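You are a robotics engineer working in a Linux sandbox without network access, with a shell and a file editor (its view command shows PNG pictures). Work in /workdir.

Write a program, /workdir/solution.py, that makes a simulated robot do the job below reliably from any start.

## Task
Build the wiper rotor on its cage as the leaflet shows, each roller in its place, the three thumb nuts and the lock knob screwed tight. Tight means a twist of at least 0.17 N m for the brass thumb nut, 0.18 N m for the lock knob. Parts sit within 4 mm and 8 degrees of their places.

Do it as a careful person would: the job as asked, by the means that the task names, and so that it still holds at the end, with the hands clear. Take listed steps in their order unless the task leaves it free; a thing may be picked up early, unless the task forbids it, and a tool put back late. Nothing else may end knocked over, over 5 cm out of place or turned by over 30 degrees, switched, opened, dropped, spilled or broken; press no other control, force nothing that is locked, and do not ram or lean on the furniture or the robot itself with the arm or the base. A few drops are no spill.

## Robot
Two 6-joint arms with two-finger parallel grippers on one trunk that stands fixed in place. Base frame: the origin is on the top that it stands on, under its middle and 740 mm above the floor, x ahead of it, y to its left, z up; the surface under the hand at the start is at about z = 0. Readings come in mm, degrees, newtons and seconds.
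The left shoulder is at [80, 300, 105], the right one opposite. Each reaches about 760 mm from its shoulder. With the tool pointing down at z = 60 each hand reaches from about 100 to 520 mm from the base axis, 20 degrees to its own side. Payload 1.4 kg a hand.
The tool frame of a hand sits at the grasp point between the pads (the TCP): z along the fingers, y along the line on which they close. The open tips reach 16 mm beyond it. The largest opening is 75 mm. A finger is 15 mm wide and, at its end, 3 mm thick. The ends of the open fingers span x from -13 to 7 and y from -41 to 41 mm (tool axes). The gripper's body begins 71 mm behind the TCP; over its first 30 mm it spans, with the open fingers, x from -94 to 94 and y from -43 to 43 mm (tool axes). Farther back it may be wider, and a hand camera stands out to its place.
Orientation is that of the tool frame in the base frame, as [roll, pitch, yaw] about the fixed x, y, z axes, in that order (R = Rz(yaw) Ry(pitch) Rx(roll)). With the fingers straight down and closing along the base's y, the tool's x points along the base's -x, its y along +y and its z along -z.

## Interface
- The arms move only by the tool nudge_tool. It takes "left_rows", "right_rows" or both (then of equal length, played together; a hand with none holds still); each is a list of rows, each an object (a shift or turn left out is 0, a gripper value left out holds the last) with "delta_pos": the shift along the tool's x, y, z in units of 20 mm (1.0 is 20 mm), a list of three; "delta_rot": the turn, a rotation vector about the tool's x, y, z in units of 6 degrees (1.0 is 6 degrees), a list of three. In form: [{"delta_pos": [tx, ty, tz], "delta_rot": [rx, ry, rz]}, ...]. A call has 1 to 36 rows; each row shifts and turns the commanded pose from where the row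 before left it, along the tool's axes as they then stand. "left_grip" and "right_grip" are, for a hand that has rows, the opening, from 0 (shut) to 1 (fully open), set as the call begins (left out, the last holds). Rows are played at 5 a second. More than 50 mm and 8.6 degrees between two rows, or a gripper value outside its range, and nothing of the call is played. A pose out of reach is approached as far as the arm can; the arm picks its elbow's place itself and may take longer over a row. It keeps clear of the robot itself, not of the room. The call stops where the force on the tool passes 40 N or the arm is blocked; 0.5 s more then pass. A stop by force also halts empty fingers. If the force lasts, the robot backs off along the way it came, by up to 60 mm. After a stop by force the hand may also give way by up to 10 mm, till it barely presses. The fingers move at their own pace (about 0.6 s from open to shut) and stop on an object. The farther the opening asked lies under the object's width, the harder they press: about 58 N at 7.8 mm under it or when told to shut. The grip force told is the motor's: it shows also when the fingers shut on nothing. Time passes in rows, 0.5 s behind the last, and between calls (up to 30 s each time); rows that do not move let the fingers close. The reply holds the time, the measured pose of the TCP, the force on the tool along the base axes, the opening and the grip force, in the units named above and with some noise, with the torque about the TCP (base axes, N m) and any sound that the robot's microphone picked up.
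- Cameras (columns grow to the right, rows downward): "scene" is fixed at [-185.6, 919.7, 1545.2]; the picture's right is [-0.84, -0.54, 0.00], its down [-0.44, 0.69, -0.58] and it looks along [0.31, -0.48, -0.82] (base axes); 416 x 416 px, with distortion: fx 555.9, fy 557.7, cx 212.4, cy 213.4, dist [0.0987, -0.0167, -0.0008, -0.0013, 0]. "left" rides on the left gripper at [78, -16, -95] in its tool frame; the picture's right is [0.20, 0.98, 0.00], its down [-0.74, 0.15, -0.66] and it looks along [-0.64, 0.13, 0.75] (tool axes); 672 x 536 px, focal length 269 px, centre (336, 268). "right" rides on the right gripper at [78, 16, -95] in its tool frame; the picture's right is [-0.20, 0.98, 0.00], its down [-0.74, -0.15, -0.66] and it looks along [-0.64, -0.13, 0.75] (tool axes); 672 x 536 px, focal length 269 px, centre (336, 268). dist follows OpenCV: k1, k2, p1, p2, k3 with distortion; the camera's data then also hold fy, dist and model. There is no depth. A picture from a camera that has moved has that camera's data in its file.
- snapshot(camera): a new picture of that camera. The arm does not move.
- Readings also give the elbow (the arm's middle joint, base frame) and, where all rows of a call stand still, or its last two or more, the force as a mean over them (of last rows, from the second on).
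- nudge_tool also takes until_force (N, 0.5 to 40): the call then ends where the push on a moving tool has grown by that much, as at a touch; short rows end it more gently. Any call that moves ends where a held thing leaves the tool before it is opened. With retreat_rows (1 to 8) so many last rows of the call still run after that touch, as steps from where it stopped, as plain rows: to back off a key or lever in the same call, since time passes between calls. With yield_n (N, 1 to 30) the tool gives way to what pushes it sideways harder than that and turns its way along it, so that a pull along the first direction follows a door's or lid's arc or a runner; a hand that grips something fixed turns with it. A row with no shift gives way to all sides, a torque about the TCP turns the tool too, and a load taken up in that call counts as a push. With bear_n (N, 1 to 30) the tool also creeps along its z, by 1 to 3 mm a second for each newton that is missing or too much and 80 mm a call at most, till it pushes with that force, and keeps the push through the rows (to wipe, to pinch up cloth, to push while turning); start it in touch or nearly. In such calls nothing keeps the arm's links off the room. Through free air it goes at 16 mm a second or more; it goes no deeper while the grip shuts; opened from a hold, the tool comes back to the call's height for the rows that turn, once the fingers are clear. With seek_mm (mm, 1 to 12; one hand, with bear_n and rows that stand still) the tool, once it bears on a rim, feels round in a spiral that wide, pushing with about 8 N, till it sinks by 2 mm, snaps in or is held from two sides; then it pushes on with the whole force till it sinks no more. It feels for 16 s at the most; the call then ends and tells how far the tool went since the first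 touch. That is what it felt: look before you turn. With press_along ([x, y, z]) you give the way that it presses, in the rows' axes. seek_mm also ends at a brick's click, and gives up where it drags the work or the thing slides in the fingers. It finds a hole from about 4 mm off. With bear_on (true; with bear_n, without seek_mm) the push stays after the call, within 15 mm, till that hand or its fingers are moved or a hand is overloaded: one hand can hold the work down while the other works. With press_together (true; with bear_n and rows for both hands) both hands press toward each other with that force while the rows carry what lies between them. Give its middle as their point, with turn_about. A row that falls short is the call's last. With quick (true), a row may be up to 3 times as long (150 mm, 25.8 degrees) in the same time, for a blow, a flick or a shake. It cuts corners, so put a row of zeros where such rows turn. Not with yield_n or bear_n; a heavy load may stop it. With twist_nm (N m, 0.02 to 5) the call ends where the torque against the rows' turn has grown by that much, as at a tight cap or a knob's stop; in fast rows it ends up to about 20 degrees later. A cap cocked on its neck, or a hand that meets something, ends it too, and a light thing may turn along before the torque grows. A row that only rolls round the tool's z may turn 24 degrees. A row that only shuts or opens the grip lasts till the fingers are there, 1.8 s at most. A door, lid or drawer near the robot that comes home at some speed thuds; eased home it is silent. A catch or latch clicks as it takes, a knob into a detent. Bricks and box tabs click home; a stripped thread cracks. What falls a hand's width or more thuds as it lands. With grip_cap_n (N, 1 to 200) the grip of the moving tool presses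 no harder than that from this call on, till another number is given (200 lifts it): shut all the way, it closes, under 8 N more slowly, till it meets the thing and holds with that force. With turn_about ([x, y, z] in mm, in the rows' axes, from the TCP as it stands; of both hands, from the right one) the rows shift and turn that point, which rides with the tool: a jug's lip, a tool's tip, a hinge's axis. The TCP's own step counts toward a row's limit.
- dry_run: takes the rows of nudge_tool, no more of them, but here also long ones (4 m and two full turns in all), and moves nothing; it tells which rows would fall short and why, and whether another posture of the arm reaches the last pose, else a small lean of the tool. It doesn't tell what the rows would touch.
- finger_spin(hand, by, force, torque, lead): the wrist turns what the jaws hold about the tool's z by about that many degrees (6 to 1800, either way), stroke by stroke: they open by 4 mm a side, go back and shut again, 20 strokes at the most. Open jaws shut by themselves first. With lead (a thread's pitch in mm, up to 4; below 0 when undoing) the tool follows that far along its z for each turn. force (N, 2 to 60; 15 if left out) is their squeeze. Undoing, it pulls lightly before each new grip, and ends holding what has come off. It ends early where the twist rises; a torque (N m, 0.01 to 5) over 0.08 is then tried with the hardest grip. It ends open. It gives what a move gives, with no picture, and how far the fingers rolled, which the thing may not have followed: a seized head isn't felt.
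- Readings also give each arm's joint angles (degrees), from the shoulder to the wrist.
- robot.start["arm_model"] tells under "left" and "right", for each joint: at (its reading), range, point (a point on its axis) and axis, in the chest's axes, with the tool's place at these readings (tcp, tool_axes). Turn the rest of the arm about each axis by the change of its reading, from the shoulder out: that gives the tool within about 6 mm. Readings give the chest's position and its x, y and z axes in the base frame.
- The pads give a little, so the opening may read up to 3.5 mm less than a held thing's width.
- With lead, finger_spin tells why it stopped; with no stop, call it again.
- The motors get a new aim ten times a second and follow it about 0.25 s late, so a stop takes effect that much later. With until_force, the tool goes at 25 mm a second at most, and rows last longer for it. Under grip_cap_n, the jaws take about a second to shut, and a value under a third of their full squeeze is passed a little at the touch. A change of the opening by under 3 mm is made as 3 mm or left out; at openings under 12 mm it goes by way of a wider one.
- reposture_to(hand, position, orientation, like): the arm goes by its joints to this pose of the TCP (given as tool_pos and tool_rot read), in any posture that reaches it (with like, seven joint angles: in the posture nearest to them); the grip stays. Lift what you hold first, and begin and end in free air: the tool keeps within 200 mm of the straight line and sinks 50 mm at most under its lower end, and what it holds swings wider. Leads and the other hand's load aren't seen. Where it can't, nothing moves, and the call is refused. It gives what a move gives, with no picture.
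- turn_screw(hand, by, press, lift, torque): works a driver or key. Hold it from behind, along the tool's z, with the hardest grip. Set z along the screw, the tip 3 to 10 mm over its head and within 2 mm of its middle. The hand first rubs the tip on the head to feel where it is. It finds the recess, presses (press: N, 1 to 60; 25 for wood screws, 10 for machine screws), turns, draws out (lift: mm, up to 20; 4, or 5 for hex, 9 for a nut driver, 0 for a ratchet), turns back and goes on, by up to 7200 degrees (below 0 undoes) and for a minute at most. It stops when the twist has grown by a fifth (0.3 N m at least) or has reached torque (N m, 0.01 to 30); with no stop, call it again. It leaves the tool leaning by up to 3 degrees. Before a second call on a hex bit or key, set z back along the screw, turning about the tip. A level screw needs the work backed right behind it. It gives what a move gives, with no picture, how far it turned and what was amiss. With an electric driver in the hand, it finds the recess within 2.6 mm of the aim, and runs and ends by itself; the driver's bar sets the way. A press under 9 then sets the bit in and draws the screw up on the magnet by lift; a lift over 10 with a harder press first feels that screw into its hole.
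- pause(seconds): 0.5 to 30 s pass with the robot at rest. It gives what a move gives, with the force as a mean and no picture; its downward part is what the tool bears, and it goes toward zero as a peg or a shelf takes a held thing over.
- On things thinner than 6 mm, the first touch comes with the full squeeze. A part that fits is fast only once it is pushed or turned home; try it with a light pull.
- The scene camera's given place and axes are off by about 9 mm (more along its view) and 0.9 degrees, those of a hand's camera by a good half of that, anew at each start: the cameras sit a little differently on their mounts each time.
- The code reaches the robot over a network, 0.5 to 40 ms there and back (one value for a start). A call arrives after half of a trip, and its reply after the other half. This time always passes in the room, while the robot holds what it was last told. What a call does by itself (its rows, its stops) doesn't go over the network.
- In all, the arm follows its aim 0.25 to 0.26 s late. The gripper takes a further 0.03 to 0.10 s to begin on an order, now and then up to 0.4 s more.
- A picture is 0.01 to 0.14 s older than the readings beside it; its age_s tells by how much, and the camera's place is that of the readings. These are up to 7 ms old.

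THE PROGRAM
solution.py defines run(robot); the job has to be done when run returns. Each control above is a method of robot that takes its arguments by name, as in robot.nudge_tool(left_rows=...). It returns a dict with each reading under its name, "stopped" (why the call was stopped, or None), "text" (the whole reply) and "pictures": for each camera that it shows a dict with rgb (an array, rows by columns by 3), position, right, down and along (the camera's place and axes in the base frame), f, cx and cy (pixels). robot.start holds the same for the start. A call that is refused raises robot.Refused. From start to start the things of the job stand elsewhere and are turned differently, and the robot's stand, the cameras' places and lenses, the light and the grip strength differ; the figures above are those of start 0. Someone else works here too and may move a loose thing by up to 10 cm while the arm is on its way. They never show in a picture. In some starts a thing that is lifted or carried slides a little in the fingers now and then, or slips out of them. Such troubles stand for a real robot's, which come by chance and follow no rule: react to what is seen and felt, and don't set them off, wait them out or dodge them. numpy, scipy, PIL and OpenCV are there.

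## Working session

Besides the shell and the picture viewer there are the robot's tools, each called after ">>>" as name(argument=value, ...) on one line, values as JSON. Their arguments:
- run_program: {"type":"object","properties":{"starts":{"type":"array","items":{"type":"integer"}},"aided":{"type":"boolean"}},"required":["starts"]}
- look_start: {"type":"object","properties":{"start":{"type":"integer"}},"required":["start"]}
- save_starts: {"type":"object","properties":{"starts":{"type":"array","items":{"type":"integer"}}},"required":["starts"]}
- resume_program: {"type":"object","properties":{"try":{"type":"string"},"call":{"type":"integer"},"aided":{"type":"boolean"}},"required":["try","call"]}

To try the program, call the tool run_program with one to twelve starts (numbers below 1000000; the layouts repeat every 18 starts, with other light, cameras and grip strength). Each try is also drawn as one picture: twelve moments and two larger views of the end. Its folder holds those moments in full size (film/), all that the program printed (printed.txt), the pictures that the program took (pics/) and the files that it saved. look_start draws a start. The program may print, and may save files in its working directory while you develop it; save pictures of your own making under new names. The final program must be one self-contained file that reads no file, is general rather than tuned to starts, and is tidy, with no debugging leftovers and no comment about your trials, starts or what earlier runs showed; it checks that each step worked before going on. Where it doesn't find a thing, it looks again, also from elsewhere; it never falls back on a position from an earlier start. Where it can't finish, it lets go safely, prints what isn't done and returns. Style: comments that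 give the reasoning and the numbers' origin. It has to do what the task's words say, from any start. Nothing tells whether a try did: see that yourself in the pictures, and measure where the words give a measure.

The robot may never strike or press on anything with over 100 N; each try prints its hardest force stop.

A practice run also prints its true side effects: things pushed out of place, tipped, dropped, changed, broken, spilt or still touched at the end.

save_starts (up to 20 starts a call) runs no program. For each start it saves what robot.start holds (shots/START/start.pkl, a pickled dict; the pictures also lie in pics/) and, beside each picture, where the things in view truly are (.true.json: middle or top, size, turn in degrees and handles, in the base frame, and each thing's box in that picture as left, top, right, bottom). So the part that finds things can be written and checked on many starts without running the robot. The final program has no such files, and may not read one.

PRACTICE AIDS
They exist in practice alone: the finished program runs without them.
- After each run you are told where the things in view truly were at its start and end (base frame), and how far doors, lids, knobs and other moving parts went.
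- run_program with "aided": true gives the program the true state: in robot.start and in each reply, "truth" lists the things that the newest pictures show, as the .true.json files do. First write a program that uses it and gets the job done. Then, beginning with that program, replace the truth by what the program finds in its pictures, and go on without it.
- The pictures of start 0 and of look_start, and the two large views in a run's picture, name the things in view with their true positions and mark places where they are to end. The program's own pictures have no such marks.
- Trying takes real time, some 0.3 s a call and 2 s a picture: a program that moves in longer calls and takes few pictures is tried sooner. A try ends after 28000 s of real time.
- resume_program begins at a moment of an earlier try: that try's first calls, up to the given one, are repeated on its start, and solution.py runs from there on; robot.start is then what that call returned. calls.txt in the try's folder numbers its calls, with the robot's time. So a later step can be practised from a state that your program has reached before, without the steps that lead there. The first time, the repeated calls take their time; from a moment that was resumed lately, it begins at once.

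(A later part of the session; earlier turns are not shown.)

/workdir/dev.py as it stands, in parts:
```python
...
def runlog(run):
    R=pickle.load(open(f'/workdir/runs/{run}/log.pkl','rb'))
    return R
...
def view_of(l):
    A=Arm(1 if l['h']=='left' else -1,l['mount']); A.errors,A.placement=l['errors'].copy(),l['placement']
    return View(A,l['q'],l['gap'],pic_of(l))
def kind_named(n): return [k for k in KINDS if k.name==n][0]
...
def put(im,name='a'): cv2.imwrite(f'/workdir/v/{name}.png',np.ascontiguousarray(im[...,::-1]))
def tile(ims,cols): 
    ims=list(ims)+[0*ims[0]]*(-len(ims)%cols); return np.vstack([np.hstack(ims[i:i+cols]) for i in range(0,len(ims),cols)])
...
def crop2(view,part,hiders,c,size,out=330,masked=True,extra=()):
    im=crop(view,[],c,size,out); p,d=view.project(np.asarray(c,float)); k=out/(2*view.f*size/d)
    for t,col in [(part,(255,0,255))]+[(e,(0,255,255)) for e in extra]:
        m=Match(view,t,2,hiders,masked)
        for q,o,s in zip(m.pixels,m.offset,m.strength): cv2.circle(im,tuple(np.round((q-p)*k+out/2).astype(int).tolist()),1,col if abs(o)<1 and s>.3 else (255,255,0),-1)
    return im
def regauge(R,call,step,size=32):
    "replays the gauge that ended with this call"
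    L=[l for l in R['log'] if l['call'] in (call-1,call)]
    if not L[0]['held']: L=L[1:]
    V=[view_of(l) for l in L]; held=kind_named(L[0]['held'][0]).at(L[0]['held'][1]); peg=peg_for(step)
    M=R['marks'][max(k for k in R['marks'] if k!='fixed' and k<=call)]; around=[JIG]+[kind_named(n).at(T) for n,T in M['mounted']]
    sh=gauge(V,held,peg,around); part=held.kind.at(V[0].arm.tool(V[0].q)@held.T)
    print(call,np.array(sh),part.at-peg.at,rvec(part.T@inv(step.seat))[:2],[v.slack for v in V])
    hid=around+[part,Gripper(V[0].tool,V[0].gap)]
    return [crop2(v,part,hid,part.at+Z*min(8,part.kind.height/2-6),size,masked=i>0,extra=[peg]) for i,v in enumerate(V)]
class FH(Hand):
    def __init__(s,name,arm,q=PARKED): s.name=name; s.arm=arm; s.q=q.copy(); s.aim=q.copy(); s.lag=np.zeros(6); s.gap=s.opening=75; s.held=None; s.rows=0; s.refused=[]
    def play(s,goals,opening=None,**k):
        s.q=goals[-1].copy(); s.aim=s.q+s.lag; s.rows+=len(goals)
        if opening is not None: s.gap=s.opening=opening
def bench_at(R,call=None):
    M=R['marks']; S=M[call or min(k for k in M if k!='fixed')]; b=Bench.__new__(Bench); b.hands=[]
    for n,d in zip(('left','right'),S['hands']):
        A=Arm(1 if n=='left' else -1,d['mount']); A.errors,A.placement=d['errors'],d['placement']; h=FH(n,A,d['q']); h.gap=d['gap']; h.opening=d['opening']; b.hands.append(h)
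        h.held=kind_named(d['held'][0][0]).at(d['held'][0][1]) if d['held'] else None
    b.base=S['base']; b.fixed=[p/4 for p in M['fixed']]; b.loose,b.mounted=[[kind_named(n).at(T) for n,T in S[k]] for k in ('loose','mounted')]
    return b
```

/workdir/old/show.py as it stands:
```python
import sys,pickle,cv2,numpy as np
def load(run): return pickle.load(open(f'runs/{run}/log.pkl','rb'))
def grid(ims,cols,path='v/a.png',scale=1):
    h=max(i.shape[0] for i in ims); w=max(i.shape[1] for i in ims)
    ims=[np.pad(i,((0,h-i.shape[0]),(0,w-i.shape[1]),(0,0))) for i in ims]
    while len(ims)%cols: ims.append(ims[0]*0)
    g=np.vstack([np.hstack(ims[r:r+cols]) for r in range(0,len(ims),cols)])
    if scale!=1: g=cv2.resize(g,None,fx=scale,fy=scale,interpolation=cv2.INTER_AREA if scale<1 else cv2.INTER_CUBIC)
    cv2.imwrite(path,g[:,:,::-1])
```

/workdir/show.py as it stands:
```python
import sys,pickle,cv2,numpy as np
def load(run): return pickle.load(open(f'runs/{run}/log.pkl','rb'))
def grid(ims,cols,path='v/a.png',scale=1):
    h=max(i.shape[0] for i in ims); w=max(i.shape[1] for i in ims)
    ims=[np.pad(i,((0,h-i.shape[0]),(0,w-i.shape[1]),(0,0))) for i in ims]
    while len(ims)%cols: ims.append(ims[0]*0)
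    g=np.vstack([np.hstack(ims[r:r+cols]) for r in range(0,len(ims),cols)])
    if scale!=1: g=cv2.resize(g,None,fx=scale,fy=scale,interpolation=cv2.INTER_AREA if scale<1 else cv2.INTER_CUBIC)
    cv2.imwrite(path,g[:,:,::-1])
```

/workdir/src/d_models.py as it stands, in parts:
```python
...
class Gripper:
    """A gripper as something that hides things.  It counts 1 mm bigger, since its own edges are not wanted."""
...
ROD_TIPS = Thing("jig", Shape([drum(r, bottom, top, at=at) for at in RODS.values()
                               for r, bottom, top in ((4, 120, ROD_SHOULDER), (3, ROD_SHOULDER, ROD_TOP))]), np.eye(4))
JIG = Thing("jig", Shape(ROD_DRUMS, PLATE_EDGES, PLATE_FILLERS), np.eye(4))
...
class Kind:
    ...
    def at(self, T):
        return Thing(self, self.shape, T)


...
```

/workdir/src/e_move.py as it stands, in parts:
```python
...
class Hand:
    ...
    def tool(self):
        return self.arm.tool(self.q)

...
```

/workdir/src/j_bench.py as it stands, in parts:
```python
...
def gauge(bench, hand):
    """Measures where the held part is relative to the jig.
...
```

View /workdir/runs/019_start3/film.png

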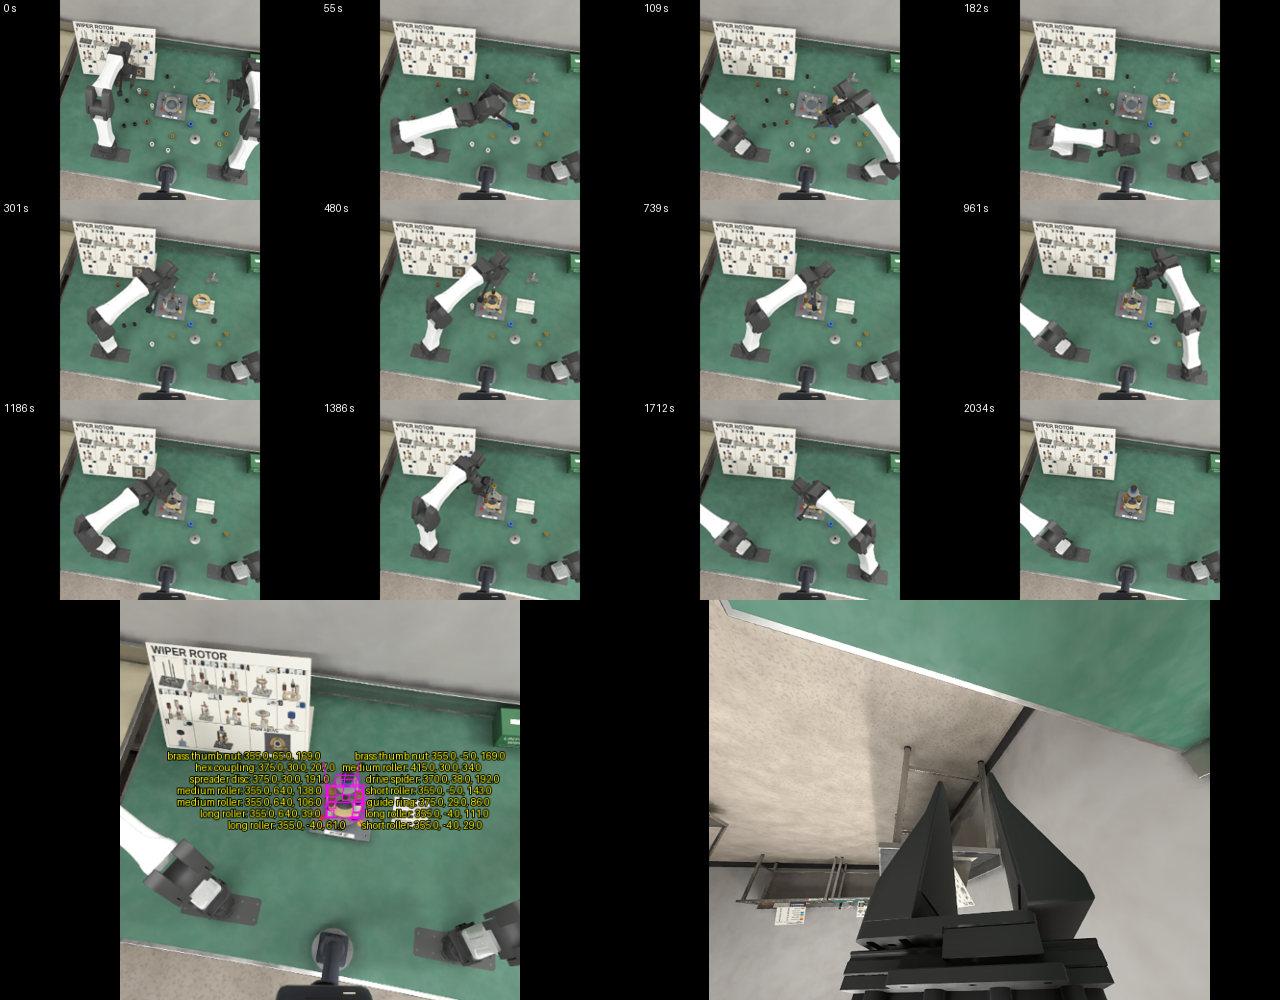

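```bash
cd /workdir && grep -v '^---' runs/019_start2/printed.txt | tail -9 | cut -c1-200; tail -8 runs/019_start2/calls.txt | cut -c1-260; echo; grep -v '^---' runs/019_start7/printed.txt | tail -9 | cut -c1-250;  tail -4 runs/019_start7/calls.txt | cut -c1-260; grep -il 'thud\|crack' runs/019*/*.txt
```

```text
[83 210s] seen 0.86 1.41 0.86
    [([355.0, -135.0, 39.0], -159.0, 0, [18.0, 60.0])]
[83 210s] MARK the long roller in layer 1 of the red rod
[83 210s] STEP the medium roller in layer 1 of the green rod
[83 210s] way right 0.28 30.0
[85 219s] pick fit medium roller 0.96 0.98 [ 2.3   2.45  0.01  0.   -0.    0.  ]
[88 224s] shut 18.3 [ 0.07 -0.69 -1.04] [0.03 0.07 1.39]
[90 229s] FAILED the right arm was stopped: stopped in row 8 (right hand): the held thing left the tool; the commanded pose is now the measured one
wall 355 cpu 37 {'nudge_tool': 263, 'snapshot': 54}
85 218.7 s snapshot
86 220.7 s nudge_tool
87 222.4 s nudge_tool
88 223.9 s nudge_tool
89 225.5 s nudge_tool
90 228.8 s nudge_tool
91 228.8 s snapshot
92 228.9 s snapshot

[295 662s] FAILED the right arm was stopped: right hand out of reach, approached as far as the arm can: row 1 (row 1: the arm would meet the other arm; short by 4.0 mm and 7.0 degrees)
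[295 662s] way right -2.05 42.0
[296 664s] FAILED the right arm was stopped: right hand out of reach, approached as far as the arm can: row 6 (row 6: the arm would meet the other arm; short by 12.0 mm and 2.0 degrees)
[296 664s] way right -2.29 42.0
[297 671s] FAILED the right arm was stopped: right hand out of reach, approached as far as the arm can: row 20 (row 20: the arm would meet the other arm; short by 3.0 mm and 1.0 degrees)
[297 671s] way right -2.41 42.0
[299 675s] pick fit short roller 0.65 1.0 [-2.65  4.81  0.03 -0.   -0.   -0.  ]
[301 678s] FAILED the right arm was stopped: right hand out of reach, approached as far as the arm can: row 6 (row 6: the arm would meet the other arm; short by 6.0 mm and 0.0 degrees)
wall 1101 cpu 88 {'nudge_tool': 907, 'snapshot': 106}
298 674.8 s nudge_tool
299 674.8 s snapshot
300 676.7 s nudge_tool
301 678.4 s nudge_tool
```

```bash
cd /workdir && for s in 3 6 7; do echo == $s; grep -v '^---' runs/019_start$s/printed.txt | awk '/STEP/{printf "\n%s %s %s %s %s:", $2,$5,$6,$9,$12} / way /{printf " %s %s",$4,$5} /pick fit/{for(i=5;i<=NF;i++) if($i~/^[0-9.]+$/){printf " fit %s",$i;break}} /shut/{printf " gap %s",$4} /gauge/{printf " g %s",$4} / lower /{printf " L"} /lowest/{printf " low %s/%s",$4,$5} / seen /{printf " seen %s %s",$4,$5} /FAILED/{printf " FAIL"}' | cut -c1-140; echo; done; grep STOP runs/019_start6/printed.txt | cut -c1-70
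```

```text
== 3

160s] long roller 1 red: left 0.51 fit 0.88 gap 18.4 g 0.6 L L low 3.59/54.61 seen 0.86 1.14
208s] medium roller 1 green: left -0.42 fit 0.82 gap 18.4 g 0.73 L L low 2.71/61.43 seen 0.83 0.95
242s] short roller 1 yellow: left 0.4 fit 0.91 gap 18.9 g 0.7 L L low -0.03/68.26 seen 0.93 0.55
274s] short roller 2 red: left 3.4 fit 0.83 gap 18.0 g 0.74 L L low 3.29/20.29 seen 0.9 1.22
319s] medium roller 2 green: left 0.93 fit 0.83 gap 17.9 g 0.69 L L low 25.99/34.72 seen 0.78 0.53
353s] long roller 2 yellow: left 1.99 fit 0.82 gap 18.2 g 0.59 L L low 4.36/27.0 seen 0.87 1.18
385s] guide ring rods : left -8.5 fit 0.97 gap 19.2 g 0.99 L L low 0.43/53.14 seen 0.93 1.36
418s] medium roller 3 red: left 0.2 fit 0.9 gap 17.7 g 0.77 L L low 1.23/0.0 seen 0.78 1.13
450s] short roller 3 green: left 2.72 fit 0.87 gap 18.0 g 0.72 L L low 1.6/6.54 seen 0.73 0.8
484s] long roller 3 yellow: left 4.31 fit 0.91 gap 18.9 g 0.74 L L low 28.47/6.54 seen 0.83 0.81
516s] medium roller 4 red: left -0.25 fit 0.88 gap 18.7 g 0.77 L L low 0.99/0.0 seen 0.84 1.22
547s] long roller 4 green: left -1.36 fit 0.89 gap 18.9 g 0.83 L L low 13.47/0.0 seen 0.94 1.21
578s] short roller 4 yellow: left 2.65 fit 0.87 gap 18.2 g 0.75 L L low 0.5/0.0 seen 0.78 1.02
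608s] drive spider rods : right -1.36 fit 0.69 gap 17.0 g 0.88 L L L low 1.84/0.0 seen 0.78 0.39
655s] thumb nut green : left -1.1 fit 0.77 gap 20.7 g 0.57 L L L L g 0.66 L L L L low 1.2/0.0 seen 0.97 -0.0
1139s] thumb nut red : left -0.21 fit 0.84 gap 20.6 g 0.78 L low -1.42/0.0 seen 0.89 -0.19
1432s] thumb nut yellow : right 1.09 fit 0.91 gap 20.2 g 0.87 L low -0.84/0.0 seen 0.94 -0.31
1727s] spreader disc shaft : left -0.74 fit 0.54 gap 21.2 g 0.9 L L L low 1.5/0.0 seen 0.79 0.88
1769s] hex coupling shaft : left -1.82 fit 1.0 gap 23.6 g 1.0 L L low 1.12/0.0 seen 0.86 0.75
1797s] lock knob shaft : left -0.8 fit 0.72 gap 28.2 g 0.88 L low 1.8/0.0 seen 0.89 1.86

== 6

162s] long roller 1 red: right 0.09 fit 0.91 gap 17.8 g 0.89 L L low 5.7/47.78 seen 0.95 1.46
212s] medium roller 1 green: right 0.71 fit 0.92 gap 17.6 g 0.65 L L low 3.32/61.43 seen 0.92 0.64
245s] short roller 1 yellow: right -0.84 fit 0.94 gap 18.1 g 0.81 L L low 6.14/61.43 seen 0.98 0.23
280s] short roller 2 red: right 1.36 fit 0.89 gap 17.8 g 0.51 L L low 6.86/20.29 seen 0.87 0.8
309s] medium roller 2 green: right 2.25 fit 0.91 gap 17.8 g 0.87 L L low 3.02/27.78 seen 0.81 0.23
342s] long roller 2 yellow: right 0.57 fit 0.94 gap 18.9 g 0.72 L L low 12.44/27.0 seen 0.94 0.76
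373s] guide ring rods : right -0.65 fit 0.94 gap 19.2 g 0.99 L L low 0.28/46.5 seen 0.95 1.25
404s] medium roller 3 red: left 3.77 fit 0.88 gap 18.4 g 0.75 L L low 5.44/0.0 seen 0.84 0.92
442s] short roller 3 green: right -0.41 fit 0.13 FAIL right 4.26 fit 0.94 gap 18.9 g 0.76 L L low 2.21/6.54 seen 0.85 0.81
501s] long roller 3 yellow: right 1.89 fit 0.96 gap 18.9 g 0.9 L L low 5.87/0.0 seen 0.8 0.48
533s] medium roller 4 red: right -3.54 fit 0.91 gap 17.8 g 1.0 L L low 28.4/0.0 seen 0.79 0.64
571s] long roller 4 green: right 1.27 fit 0.89 gap 18.1 g 0.49 L L low 12.67/0.0 seen 0.93 1.14
601s] short roller 4 yellow: left -0.89 fit 0.88 gap 18.6 g 0.81 L L low 1.88/0.0 seen 0.83 0.83
640s] drive spider rods : right 3.44 fit 0.8 gap 17.0 g 0.65 L low 0.52/0.0 seen 0.93 0.54
676s] thumb nut green : right 1.07 fit 0.75 gap 20.8 g 0.88 L L L low -0.46/0.0 seen 0.91 -0.02
1114s] thumb nut red : left 3.35 fit 0.91 gap 20.5 g 0.87 L low -0.58/0.0 seen 0.93 -0.4
1397s] thumb nut yellow : right 0.59 fit 0.63 gap 20.8 g 0.42 L low 2.29/0.0 seen 0.19 5.9 seen 0.07 -4.33 seen 0.16 5.89
1507s] spreader disc shaft : right -0.79 fit 0.5 gap 22.4 g 0.5 L L L low -0.27/0.0 seen 0.93 1.69
1538s] hex coupling shaft : right -1.49 fit 0.97 gap 23.8 g 1.0 L L low 0.74/0.0 seen 0.83 0.87
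1565s] lock knob shaft : right -1.61 fit 0.28 FAIL FAIL FAIL FAIL FAIL

== 7

229s] long roller 1 red: right 0.32 fit 0.82 gap 18.3 g 0.52 L L low 5.35/40.96 seen 0.85 1.33
273s] medium roller 1 green: right 0.83 fit 0.81 gap 17.6 g 0.79 L L low 4.43/61.43 seen 0.83 1.6
308s] short roller 1 yellow: right 0.65 fit 0.96 gap 17.8 g 0.73 L L low 2.56/68.26 seen 0.86 0.2
340s] short roller 2 red: right 1.57 fit 0.89 gap 18.0 g 0.76 L L low 5.11/20.29 seen 0.79 0.38
372s] medium roller 2 green: right 1.26 fit 0.9 gap 17.6 g 0.76 L L low 3.62/27.78 seen 0.78 1.14
405s] long roller 2 yellow: right 3.19 fit 0.85 gap 18.9 g 0.74 L L low 3.28/33.75 seen 0.9 1.05
438s] guide ring rods : right -8.11 fit 0.96 gap 19.4 g 0.96 L L low 0.9/46.5 seen 0.94 1.81
469s] medium roller 3 red: right 2.63 fit 0.92 gap 17.8 g 0.75 L L low 1.3/0.0 seen 0.9 0.55
500s] short roller 3 green: right -0.33 fit 0.84 gap 18.7 g 0.63 L L low 1.48/6.54 seen 0.67 1.67
533s] long roller 3 yellow: right 4.76 fit 0.87 gap 18.0 g 0.82 L L low 1.01/0.0 seen 0.74 0.79
565s] medium roller 4 red: left 1.95 fit 0.94 gap 18.9 g 0.78 L L low 9.73/0.0 seen 0.7 0.05
603s] long roller 4 green: right 2.24 fit 0.88 gap 17.8 g 0.83 L L low 1.48/0.0 seen 0.88 1.52
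655s] short roller 4 yellow: right -0.95 FAIL right -2.8 FAIL right -2.05 FAIL right -2.29 FAIL right -2.41 fit 0.65 FAIL

[370 836s] stroke 12 925 165.91 gap 20.2 tz -0.03 [ 0.11 -0.08 -0.03] 
[425 951s] stroke 16 1967 163.02 gap 20.5 tz 0.01 [ 0.04 -0.22  0.01] 
[438 975s] stroke 26 2189 162.8 gap 20.5 tz -0.05 [ 0.02 -0.03 -0.04] 
[441 978s] stroke 5 2194 162.8 gap 20.5 tz -0.03 [ 0.06  0.05 -0.02] [
[480 1067s] stroke 18 2912 162.8 gap 20.5 tz 0.01 [ 0.02 -0.03  0.01] 
[552 1296s] stroke 57 2172 162.8 gap 20.2 tz -0.07 [-0.06 -0.02 -0.07]
[555 1299s] stroke 1 2173 162.8 gap 20.2 tz -0.09 [-0.06 -0.01 -0.08] 
[558 1302s] stroke 5 2178 162.8 gap 20.2 tz -0.07 [ 0.14  0.03 -0.08] 
[561 1305s] stroke 8 2186 162.8 gap 20.2 tz 0.01 [-0.02 -0.06  0.01] [
[568 1330s] stroke 62 2509 162.8 gap 0.0 tz 0.04 [-0.07 -0.06  0.04] [
[608 1463s] stroke 65 201 167.94 gap 0.0 tz 0.06 [-0.01  0.03  0.06] [
[611 1469s] stroke 34 235 167.85 gap 0.0 tz 0.03 [-0.01  0.04  0.02] [
[614 1475s] stroke 60 295 167.68 gap 0.0 tz 0.05 [0.04 0.01 0.05] [0.9
[617 1480s] stroke 27 321 167.61 gap 0.0 tz 0.04 [0.01 0.   0.03] [2.3
[620 1487s] stroke 98 419 167.34 gap 0.0 tz 0.02 [-0.02  0.04  0.02] [
[623 1495s] stroke 66 485 167.15 gap 0.0 tz 0.07 [-0.04  0.01  0.07] [
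[626 1499s] stroke 36 521 167.05 gap 0.0 tz -0.04 [ 0.04 -0.04 -0.04] 
[629 1504s] stroke 68 588 166.87 gap 0.0 tz 0.05 [-0.07  0.02  0.05] [
```

```bash
cd /workdir && grep -v '^---' runs/019_start6/printed.txt | awk '/STEP the thumb nut on the green/{f=1} f' | grep -v MARK | awk '{ if ($3=="stroke" && $0!~/STOP/ && $4!="left" && $4!="right") {n++; if (n%8 && $9<0.15) next} print}' | grep -v '^      \[\]\|stopped in row' | cut -c1-170 | awk '!/\[6[12]/'
```

```text
[301 676s] STEP the thumb nut on the green rod
[301 676s] way right 1.07 30.0
[303 682s] pick fit thumb nut 0.75 1.0 [ 4.03 -2.11  0.09 -0.   -0.   -0.  ]
[306 687s] shut 20.8 [-0.46  0.51 -0.88] [ 0.49 -0.33  0.22]
[309 697s] gauge 0.88 [-0.61 -0.2   1.49  0.07 -1.41 -0.  ] [ 0.58 -0.07  0.8   0.1   0.21 -0.01]
[311 700s] lower -10.5 [ 0.34  1.03 -0.27  1.01 -1.3   0.07] [-1.3  0.   4.7]
[313 706s] lower -10.5 [ 1.79  1.05  0.03  0.83 -1.48 -0.13] [ 0.7 -0.5  4.2]
[315 711s] lower -10.5 [ 2.82 -0.52 -5.96  0.05 -1.35 -0.28] [1.1 1.5 2.3]
[315 711s] lowest -0.46 0.0 [1.1 1.5 2.3]
[319 720s] seen 0.91 -0.02 0.91
    []
[319 720s] stroke left -108 -68 55.0
[324 739s] stroke 39 39 168.37 gap 20.5 tz 0.07 [0.01 0.   0.05] [-2.4  0.9  0.1] 
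[326 743s] stroke 40 79 168.26 gap 20.8 tz 0.09 [-0.1  -0.14  0.05] [-4.9  0.9 -0.2] 
[328 747s] stroke 40 119 168.15 gap 20.8 tz 0.09 [ 0.03 -0.04  0.07] [-2.5  0.2 -0.3] 
[330 751s] stroke 40 159 168.04 gap 20.5 tz 0.06 [-0.08  0.06  0.03] [-4.   1.1  0. ] 
[332 755s] stroke 40 198 167.93 gap 20.8 tz 0.1 [ 0.06 -0.1   0.07] [-3.3  1.1  1.5] 
[334 759s] stroke 40 238 167.82 gap 20.8 tz 0.06 [0.12 0.   0.07] [2.1 0.5 1.4] 
[336 763s] stroke 40 277 167.71 gap 20.5 tz 0.09 [ 0.03 -0.07  0.06] [-3.3  1.2 -0.1] 
[338 767s] stroke 39 317 167.6 gap 20.5 tz -0.02 [ 0.01  0.03 -0.01] [1.5 0.5 0.1] 
[340 772s] stroke 40 357 167.49 gap 20.8 tz 0.04 [-0.17 -0.1   0.01] [-5.2  0.9  0.9] 
[342 776s] stroke 40 397 167.38 gap 20.5 tz 0.1 [-0.09 -0.01  0.08] [-3.4  0.6 -0.1] 
[344 780s] stroke 40 436 167.27 gap 20.5 tz 0.07 [-0.02  0.    0.05] [-3.3  1.1  0.7] 
[346 784s] stroke 39 476 167.16 gap 20.8 tz 0.07 [-0.11 -0.01  0.05] [-2.6  1.5  0.8] 
[348 788s] stroke 40 515 167.05 gap 20.5 tz 0.09 [-0.15 -0.07  0.06] [-4.1  1.7  1.1] 
[350 792s] stroke 40 555 166.94 gap 20.5 tz 0.07 [-0.04 -0.03  0.05] [-5.1  1.  -0.6] 
[352 797s] stroke 40 595 166.83 gap 20.8 tz 0.09 [-0.07  0.01  0.07] [-4.1  0.1  0. ] 
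[354 802s] stroke 39 634 166.72 gap 20.8 tz 0.09 [-0.07 -0.05  0.07] [-2.9  1.1 -0.4] 
[356 806s] stroke 39 673 166.61 gap 20.5 tz 0.06 [-0.03 -0.03  0.04] [-3.5  1.1 -0.4] 
[358 810s] stroke 40 713 166.5 gap 20.8 tz 0.08 [ 0.03 -0.12  0.06] [-4.1  0.5  0.1] 
[360 815s] stroke 40 753 166.39 gap 20.8 tz 0.1 [ 0.04 -0.09  0.08] [-3.7  1.8 -0.4] 
[362 820s] stroke 40 793 166.28 gap 20.5 tz 0.02 [-0.16 -0.22  0.01] [-2.5  2.  -0.7] 
[364 824s] stroke 40 833 166.17 gap 20.5 tz 0.05 [-0.03 -0.07  0.04] [-3.7  1.   0. ] 
[366 828s] stroke 40 872 166.05 gap 20.8 tz 0.06 [-0.02 -0.02  0.05] [-3.1  1.  -0.1] 
[368 832s] stroke 40 912 165.94 gap 20.5 tz 0.02 [-0.09  0.06  0.02] [-0.7  0.5 -0.2] 
[370 836s] stroke 12 925 165.91 gap 20.2 tz -0.03 [ 0.11 -0.08 -0.03] [ 1.3 -2.1  0.5] STOP
[373 839s] stroke 39 964 165.8 gap 20.8 tz 0.09 [ 0.1  -0.04  0.06] [-3.5  0.   0.8] 
[375 844s] stroke 39 1003 165.69 gap 20.8 tz 0.05 [-0.02  0.    0.01] [-3.6  1.2  0.4] 
[377 848s] stroke 39 1042 165.58 gap 20.5 tz 0.05 [-0.01 -0.02  0.02] [-3.9  0.1  0.2] 
[379 852s] stroke 39 1082 165.47 gap 20.5 tz 0.09 [0.   0.   0.06] [-2.7  0.9  0. ] 
[381 856s] stroke 39 1121 165.36 gap 20.8 tz 0.01 [-0.05  0.09  0.02] [ 1.6 -0.5  0.8] 
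[383 860s] stroke 39 1160 165.25 gap 20.5 tz 0.07 [-0.05 -0.03  0.04] [-3.   0.8  1.2] 
[385 864s] stroke 39 1200 165.15 gap 20.5 tz 0.11 [-0.04 -0.07  0.08] [-3.   1.7  0.5] 
[387 868s] stroke 39 1239 165.04 gap 20.8 tz 0.06 [0.02 0.02 0.04] [-2.6  0.9 -0.5] 
[389 872s] stroke 39 1278 164.93 gap 20.5 tz 0.07 [-0.02 -0.01  0.05] [-2.6  0.5 -0.4] 
[391 876s] stroke 39 1318 164.82 gap 20.5 tz 0.07 [ 0.02 -0.15  0.04] [-4.4  0.2 -0.1] 
[393 880s] stroke 39 1357 164.71 gap 20.8 tz 0.08 [-0.02  0.    0.06] [-2.5  0.6  0.6] 
[395 884s] stroke 39 1396 164.6 gap 20.8 tz 0.08 [-0.08 -0.14  0.05] [-3.7  2.3 -0.4] 
[397 888s] stroke 39 1436 164.49 gap 20.5 tz 0.08 [-0.15  0.01  0.05] [-3.6  1.7 -0.7] 
[399 893s] stroke 40 1476 164.38 gap 20.5 tz 0.09 [-0.09 -0.21  0.06] [-4.3  1.1  0. ] 
[401 898s] stroke 39 1515 164.27 gap 20.8 tz -0.05 [-0.06  0.1  -0.04] [ 1.4 -0.6  0.8] 
[403 902s] stroke 40 1555 164.16 gap 20.5 tz 0.06 [-0.17 -0.11  0.03] [-4.3  1.7  0.3] 
[405 906s] stroke 40 1594 164.05 gap 20.5 tz 0.06 [-0.09 -0.03  0.04] [-3.2  1.5  0.4] 
[407 911s] stroke 39 1633 163.94 gap 20.8 tz 0.1 [-0.03  0.1   0.08] [-3.3  0.4 -0.8] 
[409 915s] stroke 39 1673 163.83 gap 20.8 tz 0.12 [-0.12  0.02  0.1 ] [-4.1  1.8 -0.2] 
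[411 920s] stroke 40 1713 163.72 gap 20.5 tz -0.03 [-0.1  -0.01 -0.02] [ 2.2 -0.5 -0.2] 
[413 925s] stroke 40 1752 163.61 gap 20.5 tz 0.06 [-0.13 -0.08  0.04] [-3.5  1.2 -0.1] 
[415 929s] stroke 40 1792 163.5 gap 20.8 tz 0.05 [-0.13 -0.09  0.03] [-4.3  1.3 -0.1] 
[417 934s] stroke 40 1832 163.39 gap 20.5 tz 0.05 [-0.11 -0.02  0.04] [-3.1  0.9 -0.1] 
[419 938s] stroke 40 1871 163.28 gap 20.5 tz -0.03 [-0.12  0.1  -0.02] [1.6 0.  0.8] 
[421 942s] stroke 40 1911 163.17 gap 20.8 tz 0.08 [-0.12  0.01  0.07] [-3.6  1.   0.3] 
[423 947s] stroke 39 1950 163.06 gap 20.8 tz 0.08 [-0.01  0.12  0.07] [-3.5  1.5 -0.1] 
[425 951s] stroke 16 1967 163.02 gap 20.5 tz 0.01 [ 0.04 -0.22  0.01] [ 1.2 -1.2  0.7] STOP
[428 954s] stroke 39 2006 162.91 gap 20.8 tz 0.08 [-0.11 -0.23  0.04] [-5.5  0.4 -1.1] 
[430 958s] stroke 39 2046 162.8 gap 20.5 tz 0.06 [0.02 0.   0.03] [-3.2  0.8 -0.5] 
[432 962s] stroke 39 2085 162.8 gap 20.5 tz 0.07 [-0.04  0.05  0.04] [-3.1  0.8 -0.2] 
[434 967s] stroke 40 2125 162.8 gap 20.8 tz 0.1 [-0.04  0.08  0.07] [-3.4  1.1 -0.8] 
[436 971s] stroke 39 2164 162.8 gap 20.5 tz 0.08 [-0.03  0.08  0.06] [-2.1  1.2  0.8] 
[438 975s] stroke 26 2189 162.8 gap 20.5 tz -0.05 [ 0.02 -0.03 -0.04] [ 1.9 -0.3  0.6] STOP
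[441 978s] stroke 5 2194 162.8 gap 20.5 tz -0.03 [ 0.06  0.05 -0.02] [ 1.7 -1.   0.2] STOP
[444 982s] stroke 38 2232 162.8 gap 20.5 tz 0.27 [-0.02  0.09  0.25] [-2.7 -1.   0.8] 
[446 987s] stroke 38 2271 162.8 gap 20.5 tz 0.44 [-0.05 -0.19  0.4 ] [-4.8  0.7  1. ] 
[448 992s] stroke 38 2309 162.8 gap 20.5 tz 0.48 [-0.06 -0.25  0.44] [-4.4  0.8  1. ] 
[450 997s] stroke 38 2347 162.8 gap 20.5 tz 0.41 [-0.06 -0.15  0.38] [-3.4  0.6  0.4] 
[452 1002s] stroke 39 2386 162.8 gap 20.5 tz 0.15 [-0.01 -0.08  0.13] [-3.1 -0.1 -0.6] 
[454 1006s] stroke 39 2426 162.8 gap 20.5 tz 0.15 [ 0.02 -0.06  0.13] [-3.1 -0.2 -0.3] 
[456 1011s] stroke 39 2465 162.8 gap 20.5 tz 0.13 [ 0.02 -0.05  0.11] [-2.9  0.5  0.3] 
[458 1016s] stroke 39 2504 162.8 gap 20.5 tz 0.09 [-0.03 -0.15  0.06] [-4.5  1.3 -0.6] 
[460 1022s] stroke 39 2543 162.8 gap 20.8 tz 0.1 [-0.05 -0.06  0.08] [-3.4  1.   0.3] 
[462 1026s] stroke 39 2582 162.8 gap 20.8 tz 0.39 [-0.01 -0.19  0.36] [-4.7  1.7  0.3] 
[464 1031s] stroke 39 2621 162.8 gap 20.2 tz 0.19 [-0.02  0.12  0.17] [-2.5  0.7  0.1] 
[466 1036s] stroke 39 2660 162.8 gap 20.2 tz 0.25 [0.05 0.01 0.25] [-0.3 -1.6  0.6] 
[468 1040s] stroke 39 2699 162.8 gap 20.2 tz 0.23 [ 0.01 -0.04  0.21] [-2.9  0.2  1. ] 
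[470 1044s] stroke 39 2738 162.8 gap 20.2 tz 0.3 [-0.02 -0.17  0.28] [-4.2  0.1  0.7] 
[472 1049s] stroke 39 2777 162.8 gap 20.2 tz 0.29 [ 0.02 -0.09  0.27] [-2.8  0.3 -0.1] 
[474 1054s] stroke 39 2816 162.8 gap 20.2 tz 0.18 [-0.1  -0.07  0.18] [ 0.3 -0.3 -0.6] 
[476 1059s] stroke 39 2855 162.8 gap 20.2 tz 0.18 [ 0.01 -0.05  0.17] [-2.7  0.5 -0.9] 
[478 1064s] stroke 39 2894 162.8 gap 20.2 tz 0.17 [0.03 0.06 0.18] [ 0.1 -2.   0.8] 
[480 1067s] stroke 18 2912 162.8 gap 20.5 tz 0.01 [ 0.02 -0.03  0.01] [ 1.9 -1.   0. ] STOP
[483 1072s] stroke 39 2950 162.8 gap 20.5 tz 0.11 [0.   0.01 0.12] [ 1.  -0.4  0.4] 
[485 1077s] stroke 39 2989 162.8 gap 20.5 tz 0.16 [ 0.03 -0.01  0.13] [-1.9  1.3 -0.1] 
[487 1082s] stroke 39 3028 162.8 gap 20.5 tz 0.11 [ 0.01 -0.12  0.12] [ 1.8 -0.7  0.2] 
[489 1086s] stroke 39 3068 162.8 gap 20.5 tz 0.12 [-0.01  0.02  0.11] [-1.3  0.7 -0.2] 
[491 1091s] stroke 39 3107 162.8 gap 20.5 tz 0.18 [ 0.   -0.01  0.16] [-3.4  0.8 -0.1] 
[493 1096s] stroke 39 3146 162.8 gap 20.5 tz 0.12 [0.  0.  0.1] [-2.8 -0.2 -0.3] 
[495 1101s] stroke 39 3185 162.8 gap 20.5 tz 0.13 [ 0.03 -0.11  0.12] [-2.4 -0.4 -0.9] 
[497 1106s] stroke 39 3225 162.8 gap 20.5 tz 0.18 [ 0.   -0.11  0.15] [-5.   1.1  0. ] 
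[499 1111s] stroke 39 3264 162.8 gap 20.5 tz 0.15 [-0.01 -0.1   0.12] [-5.   0.7 -0.3] 
[501 1114s] STEP the thumb nut on the red rod
[501 1114s] way left 3.35 30.0
[504 1124s] pick fit thumb nut 0.91 1.0 [ 0.54 -3.08  0.05  0.    0.    0.  ]
[507 1129s] shut 20.5 [-0.38 -1.17  0.96] [ 0.19 -0.26  1.1 ]
[510 1135s] gauge 0.87 [-0.63  0.84  1.19 -0.3  -0.24 -0.  ] [-0.01 -0.93 -0.05  0.04  0.06  0.11]
[512 1138s] lower -10.5 [ 0.79 -1.35 -6.08 -0.33 -0.37 -0.1 ] [ 1.2 -1.2  2.3]
[512 1138s] lowest -0.58 0.0 [ 1.2 -1.2  2.3]
[516 1144s] seen 0.93 -0.4 0.93
    []
[516 1144s] stroke left -116 16 42.0
[520 1158s] stroke 132 132 167.73 gap 20.5 tz 0.01 [0.04 0.17 0.02] [ 2.  -1.2  1.5] 
[522 1166s] stroke 132 263 167.36 gap 20.8 tz 0.05 [0.09 0.1  0.04] [-1.7  0.2 -1.9] 
[524 1175s] stroke 132 395 167.0 gap 20.2 tz 0.06 [-0.17 -0.06  0.04] [-5.   1.8 -3. ] 
[526 1184s] stroke 132 527 166.63 gap 20.8 tz 0.06 [-0.07 -0.05  0.04] [-3.2  0.8 -3.6] 
[528 1192s] stroke 132 659 166.26 gap 20.5 tz 0.06 [0.02 0.08 0.04] [-2.8  0.4 -2. ] 
[530 1201s] stroke 132 791 165.9 gap 20.5 tz 0.03 [-0.02  0.04  0.02] [-2.5  1.2 -1.8] 
[532 1209s] stroke 132 923 165.53 gap 20.8 tz 0.08 [-0.03  0.05  0.07] [-3.7  0.1 -2.7] 
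[534 1218s] stroke 132 1055 165.16 gap 20.2 tz 0.08 [-0.04  0.1   0.07] [-3.1  0.8 -1.8] 
[536 1227s] stroke 132 1187 164.8 gap 20.8 tz 0.05 [0.03 0.19 0.06] [ 2.  -1.6  0.5] 
[538 1236s] stroke 133 1320 164.43 gap 20.5 tz 0.08 [-0.15 -0.11  0.07] [-4.7  0.4 -3.8] 
[540 1244s] stroke 132 1452 164.06 gap 20.5 tz 0.02 [0.04 0.11 0.01] [-1.9  0.6 -0.4] 
[542 1253s] stroke 132 1585 163.69 gap 20.8 tz 0.08 [-0.18 -0.19  0.06] [-4.9  1.9 -2.7] 
[544 1262s] stroke 132 1717 163.33 gap 20.2 tz 0.02 [-0.05 -0.03  0.01] [-3.   1.  -3.1] 
[546 1270s] stroke 133 1850 162.96 gap 20.8 tz 0.05 [-0.12 -0.07  0.04] [-3.7  0.5 -3. ] 
[548 1279s] stroke 133 1982 162.8 gap 20.5 tz 0.08 [-0.04  0.    0.08] [-0.4 -1.1 -0.8] 
[550 1288s] stroke 132 2115 162.8 gap 20.2 tz -0.02 [ 0.1   0.15 -0.02] [ 0.  -0.6  0.3] 
[552 1296s] stroke 57 2172 162.8 gap 20.2 tz -0.07 [-0.06 -0.02 -0.07] [-0.4  1.1 -0.3] STOP
[555 1299s] stroke 1 2173 162.8 gap 20.2 tz -0.09 [-0.06 -0.01 -0.08] [-0.4  1.8 -2.8] STOP
[558 1302s] stroke 5 2178 162.8 gap 20.2 tz -0.07 [ 0.14  0.03 -0.08] [ 0.8 -2.4  1.8] STOP
[561 1305s] stroke 8 2186 162.8 gap 20.2 tz 0.01 [-0.02 -0.06  0.01] [-0.8  1.  -1.5] STOP
[564 1313s] stroke 130 2316 162.8 gap 20.2 tz 0.25 [0.16 0.09 0.26] [ 0.7 -1.   0.1] 
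[566 1323s] stroke 130 2446 162.8 gap 20.2 tz 0.19 [0.06 0.14 0.18] [-1.1  0.8 -1.1] 
[568 1330s] stroke 62 2509 162.8 gap 0.0 tz 0.04 [-0.07 -0.06  0.04] [-0.9  0.6 -0.8] STOP
[571 1339s] stroke 131 2640 162.8 gap 20.2 tz 0.26 [ 0.01 -0.01  0.23] [-3.2  1.  -2.9] 
[573 1350s] stroke 131 2771 162.8 gap 20.2 tz 0.2 [-0.09 -0.05  0.18] [-4.3  0.9 -1.9] 
[575 1361s] stroke 131 2902 162.8 gap 20.2 tz 0.09 [0.06 0.1  0.08] [-1.1  1.4 -1.4] 
[577 1372s] stroke 132 3034 162.8 gap 20.5 tz 0.19 [-0.02 -0.11  0.16] [-2.9  2.3 -1.5] 
[579 1382s] stroke 132 3166 162.8 gap 20.5 tz 0.08 [0.08 0.05 0.07] [-0.8  0.8 -1.8] 
[581 1393s] stroke 132 3297 162.8 gap 20.5 tz 0.06 [-0.05 -0.06  0.05] [-1.5  1.2 -1.4] 
[583 1397s] STEP the thumb nut on the yellow rod
[583 1397s] way right 0.59 30.0
[586 1409s] pick fit thumb nut 0.63 0.99 [ 1.91 -4.06  0.08  0.    0.    0.  ]
[589 1414s] shut 20.8 [ 0.49 -0.28 -0.17] [-0.59  0.19  0.77]
[592 1421s] gauge 0.42 [ 0.41  0.16 -0.1  -1.35  1.6   0.  ] [ 0.41 -0.62 -0.02  0.1   0.16 -0.03]
[594 1425s] lower -10.5 [ 1.16  0.5  -3.21  0.73 -1.01 -0.04] [0.4 1.  3.5]
[594 1425s] lowest 2.29 0.0 [0.4 1.  3.5]
[598 1430s] seen 0.19 5.9 0.15
[600 1434s] seen 0.07 -4.33 0.07
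[602 1439s] seen 0.16 5.89 0.12
    []
NOT SEEN
[602 1439s] stroke right -36 100 42.0
[606 1454s] stroke 136 136 168.12 gap 0.0 tz -0.01 [ 0.    0.   -0.02] [-0.7 -2.3 -1.3] 
[608 1463s] stroke 65 201 167.94 gap 0.0 tz 0.06 [-0.01  0.03  0.06] [1.3 0.9 1. ] STOP
[632 1507s] STEP the spreader disc on the shaft
[632 1507s] way right -0.79 36.0
[634 1513s] pick fit spreader disc 0.5 0.85 [ 1.07 -1.91  0.06 -0.   -0.    0.  ]
[637 1518s] shut 22.4 [ 1.51 -0.49  1.72] [-0.41 -0.38  1.53]
[640 1526s] gauge 0.5 [-0.32 -0.33  1.21  0.3  -0.65 -0.  ] [-0.05  0.54  0.36  0.12 -0.04 -0.06]
[642 1529s] lower -12.0 [ -0.66  -0.07 -12.32  -0.21   0.2   -0.21] [ 0.1 -0.1  0.2]
[643 1530s] lower -12.0 [ -0.25   0.05 -12.11  -0.21   0.2   -0.21] [ 0.7 -0.7 -0.3]
[644 1532s] lower -12.0 [  0.9   -0.55 -10.68   0.    -0.02  -0.35] [1.3 0.4 0.8]
[645 1532s] lowest -0.27 0.0 [1.7 0.5 1.6]
[649 1538s] seen 0.93 1.69 0.68
    [([375.0, -70.0, 191.0], 110.0, 0, [184.0, 197.0])]
[649 1538s] STEP the hex coupling on the shaft
[649 1538s] way right -1.49 36.0
[651 1543s] pick fit hex coupling 0.97 1.0 [ 2.55  1.53  0.23 -0.   -0.   -0.29]
[654 1548s] shut 23.8 [-0.37  0.86 -0.83] [-0.08 -0.16  0.01]
[657 1554s] gauge 1.0 [-0.26 -0.91  1.39  0.11  0.02  0.05] [-0.16  0.36  0.23  0.03 -0.03  0.07]
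[659 1558s] lower -12.0 [ -0.28  -0.26 -11.67  -0.09   0.21  -0.07] [0.3 0.5 1.1]
[660 1559s] lower -12.0 [  0.45   0.59 -11.82  -0.06   0.09  -0.03] [1.1 0.9 0.3]
[661 1560s] lowest 0.74 0.0 [1.2 0.2 2.2]
[665 1565s] seen 0.83 0.87 0.83
    [([375.0, -70.0, 207.0], -30.0, 0, [197.0, 217.0])]
[665 1565s] STEP the lock knob on the shaft
[665 1565s] way right -1.61 36.0
[667 1571s] pick fit lock knob 0.28 1.0 [2.71 1.08 0.02 0.   0.   0.  ]
[667 1571s] FAILED the lock knob was no longer where it had been
[667 1571s] FAILED no hand can get at a lock knob
[667 1571s] FAILED no hand can get at a lock knob
[667 1571s] FAILED no hand can get at a lock knob
[667 1571s] FAILED no hand can get at a lock knob
wall 2988 cpu 128 {'nudge_tool': 2723, 'snapshot': 138}
```

```bash
cd /workdir && export OMP_NUM_THREADS=1 && python3 - <<'E'
s=open('dev.py').read()
a=s.index('def regauge'); b=s.index('class FH')
s=s[:a]+'''def held_at(l): return kind_named(l['held'][0]).at(l['held'][1].copy())
def regauge(R,call,size=32,out=400):
    "replays the gauge whose picture was this call"
    l=[l for l in R['log'] if l['call']==call][0]; v=view_of(l); b=bench_at(R,max(k for k in R['marks'] if k!='fixed' and k<=call))
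    h=[h for h in b.hands if h.name==l['h']][0]; h.q=l['q']; h.gap=l['gap']; h.held=held_at(l); h.look=lambda: v
    gauge(b,h); part=h.held.kind.at(h.tool@h.held.T); hid=[JIG]+b.mounted+[part,Gripper(v.tool,v.gap)]
    return crop2(v,part,hid,part.at+Z*min(0,part.kind.height/2-6),size,out,masked=False,extra=[ROD_TIPS])
'''+s[b:]
open('dev.py','w').write(s)
E
cat > t1.py <<'E'
exec(open('dev.py').read())
ims=[]
for run,calls in (('019_start3',(309,320,533)),('019_start6',(309,510,592))):
    R=runlog(run); ims+=[regauge(R,c,36,500) for c in calls]
put(tile(ims,3))
E
python3 t1.py
```

```text
gauge 0.5733087539672852 [ 0.16  0.25  0.04 -0.59  3.3   0.02] [ 0.43  0.    0.33 -0.05  0.01 -0.04]
gauge 0.6635301208496094 [ 0.23 -0.18  0.14  0.1  -2.84 -0.03] [ 0.26  0.04  0.15 -0.04  0.03 -0.09]
gauge 0.7777777777777778 [-0.84  0.77  1.54 -0.81 -0.85 -0.  ] [ 0.1  -0.56 -0.22  0.06  0.04  0.05]
gauge 0.8847891155042147 [-0.61 -0.2   1.49  0.07 -1.41 -0.  ] [ 0.58 -0.07  0.8   0.1   0.21 -0.01]
gauge 0.8693464124524916 [-0.63  0.84  1.19 -0.3  -0.24 -0.  ] [-0.01 -0.93 -0.05  0.04  0.06  0.11]
gauge 0.4246871206495497 [ 0.41  0.16 -0.1  -1.35  1.6   0.  ] [ 0.41 -0.62 -0.02  0.1   0.16 -0.03]
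```

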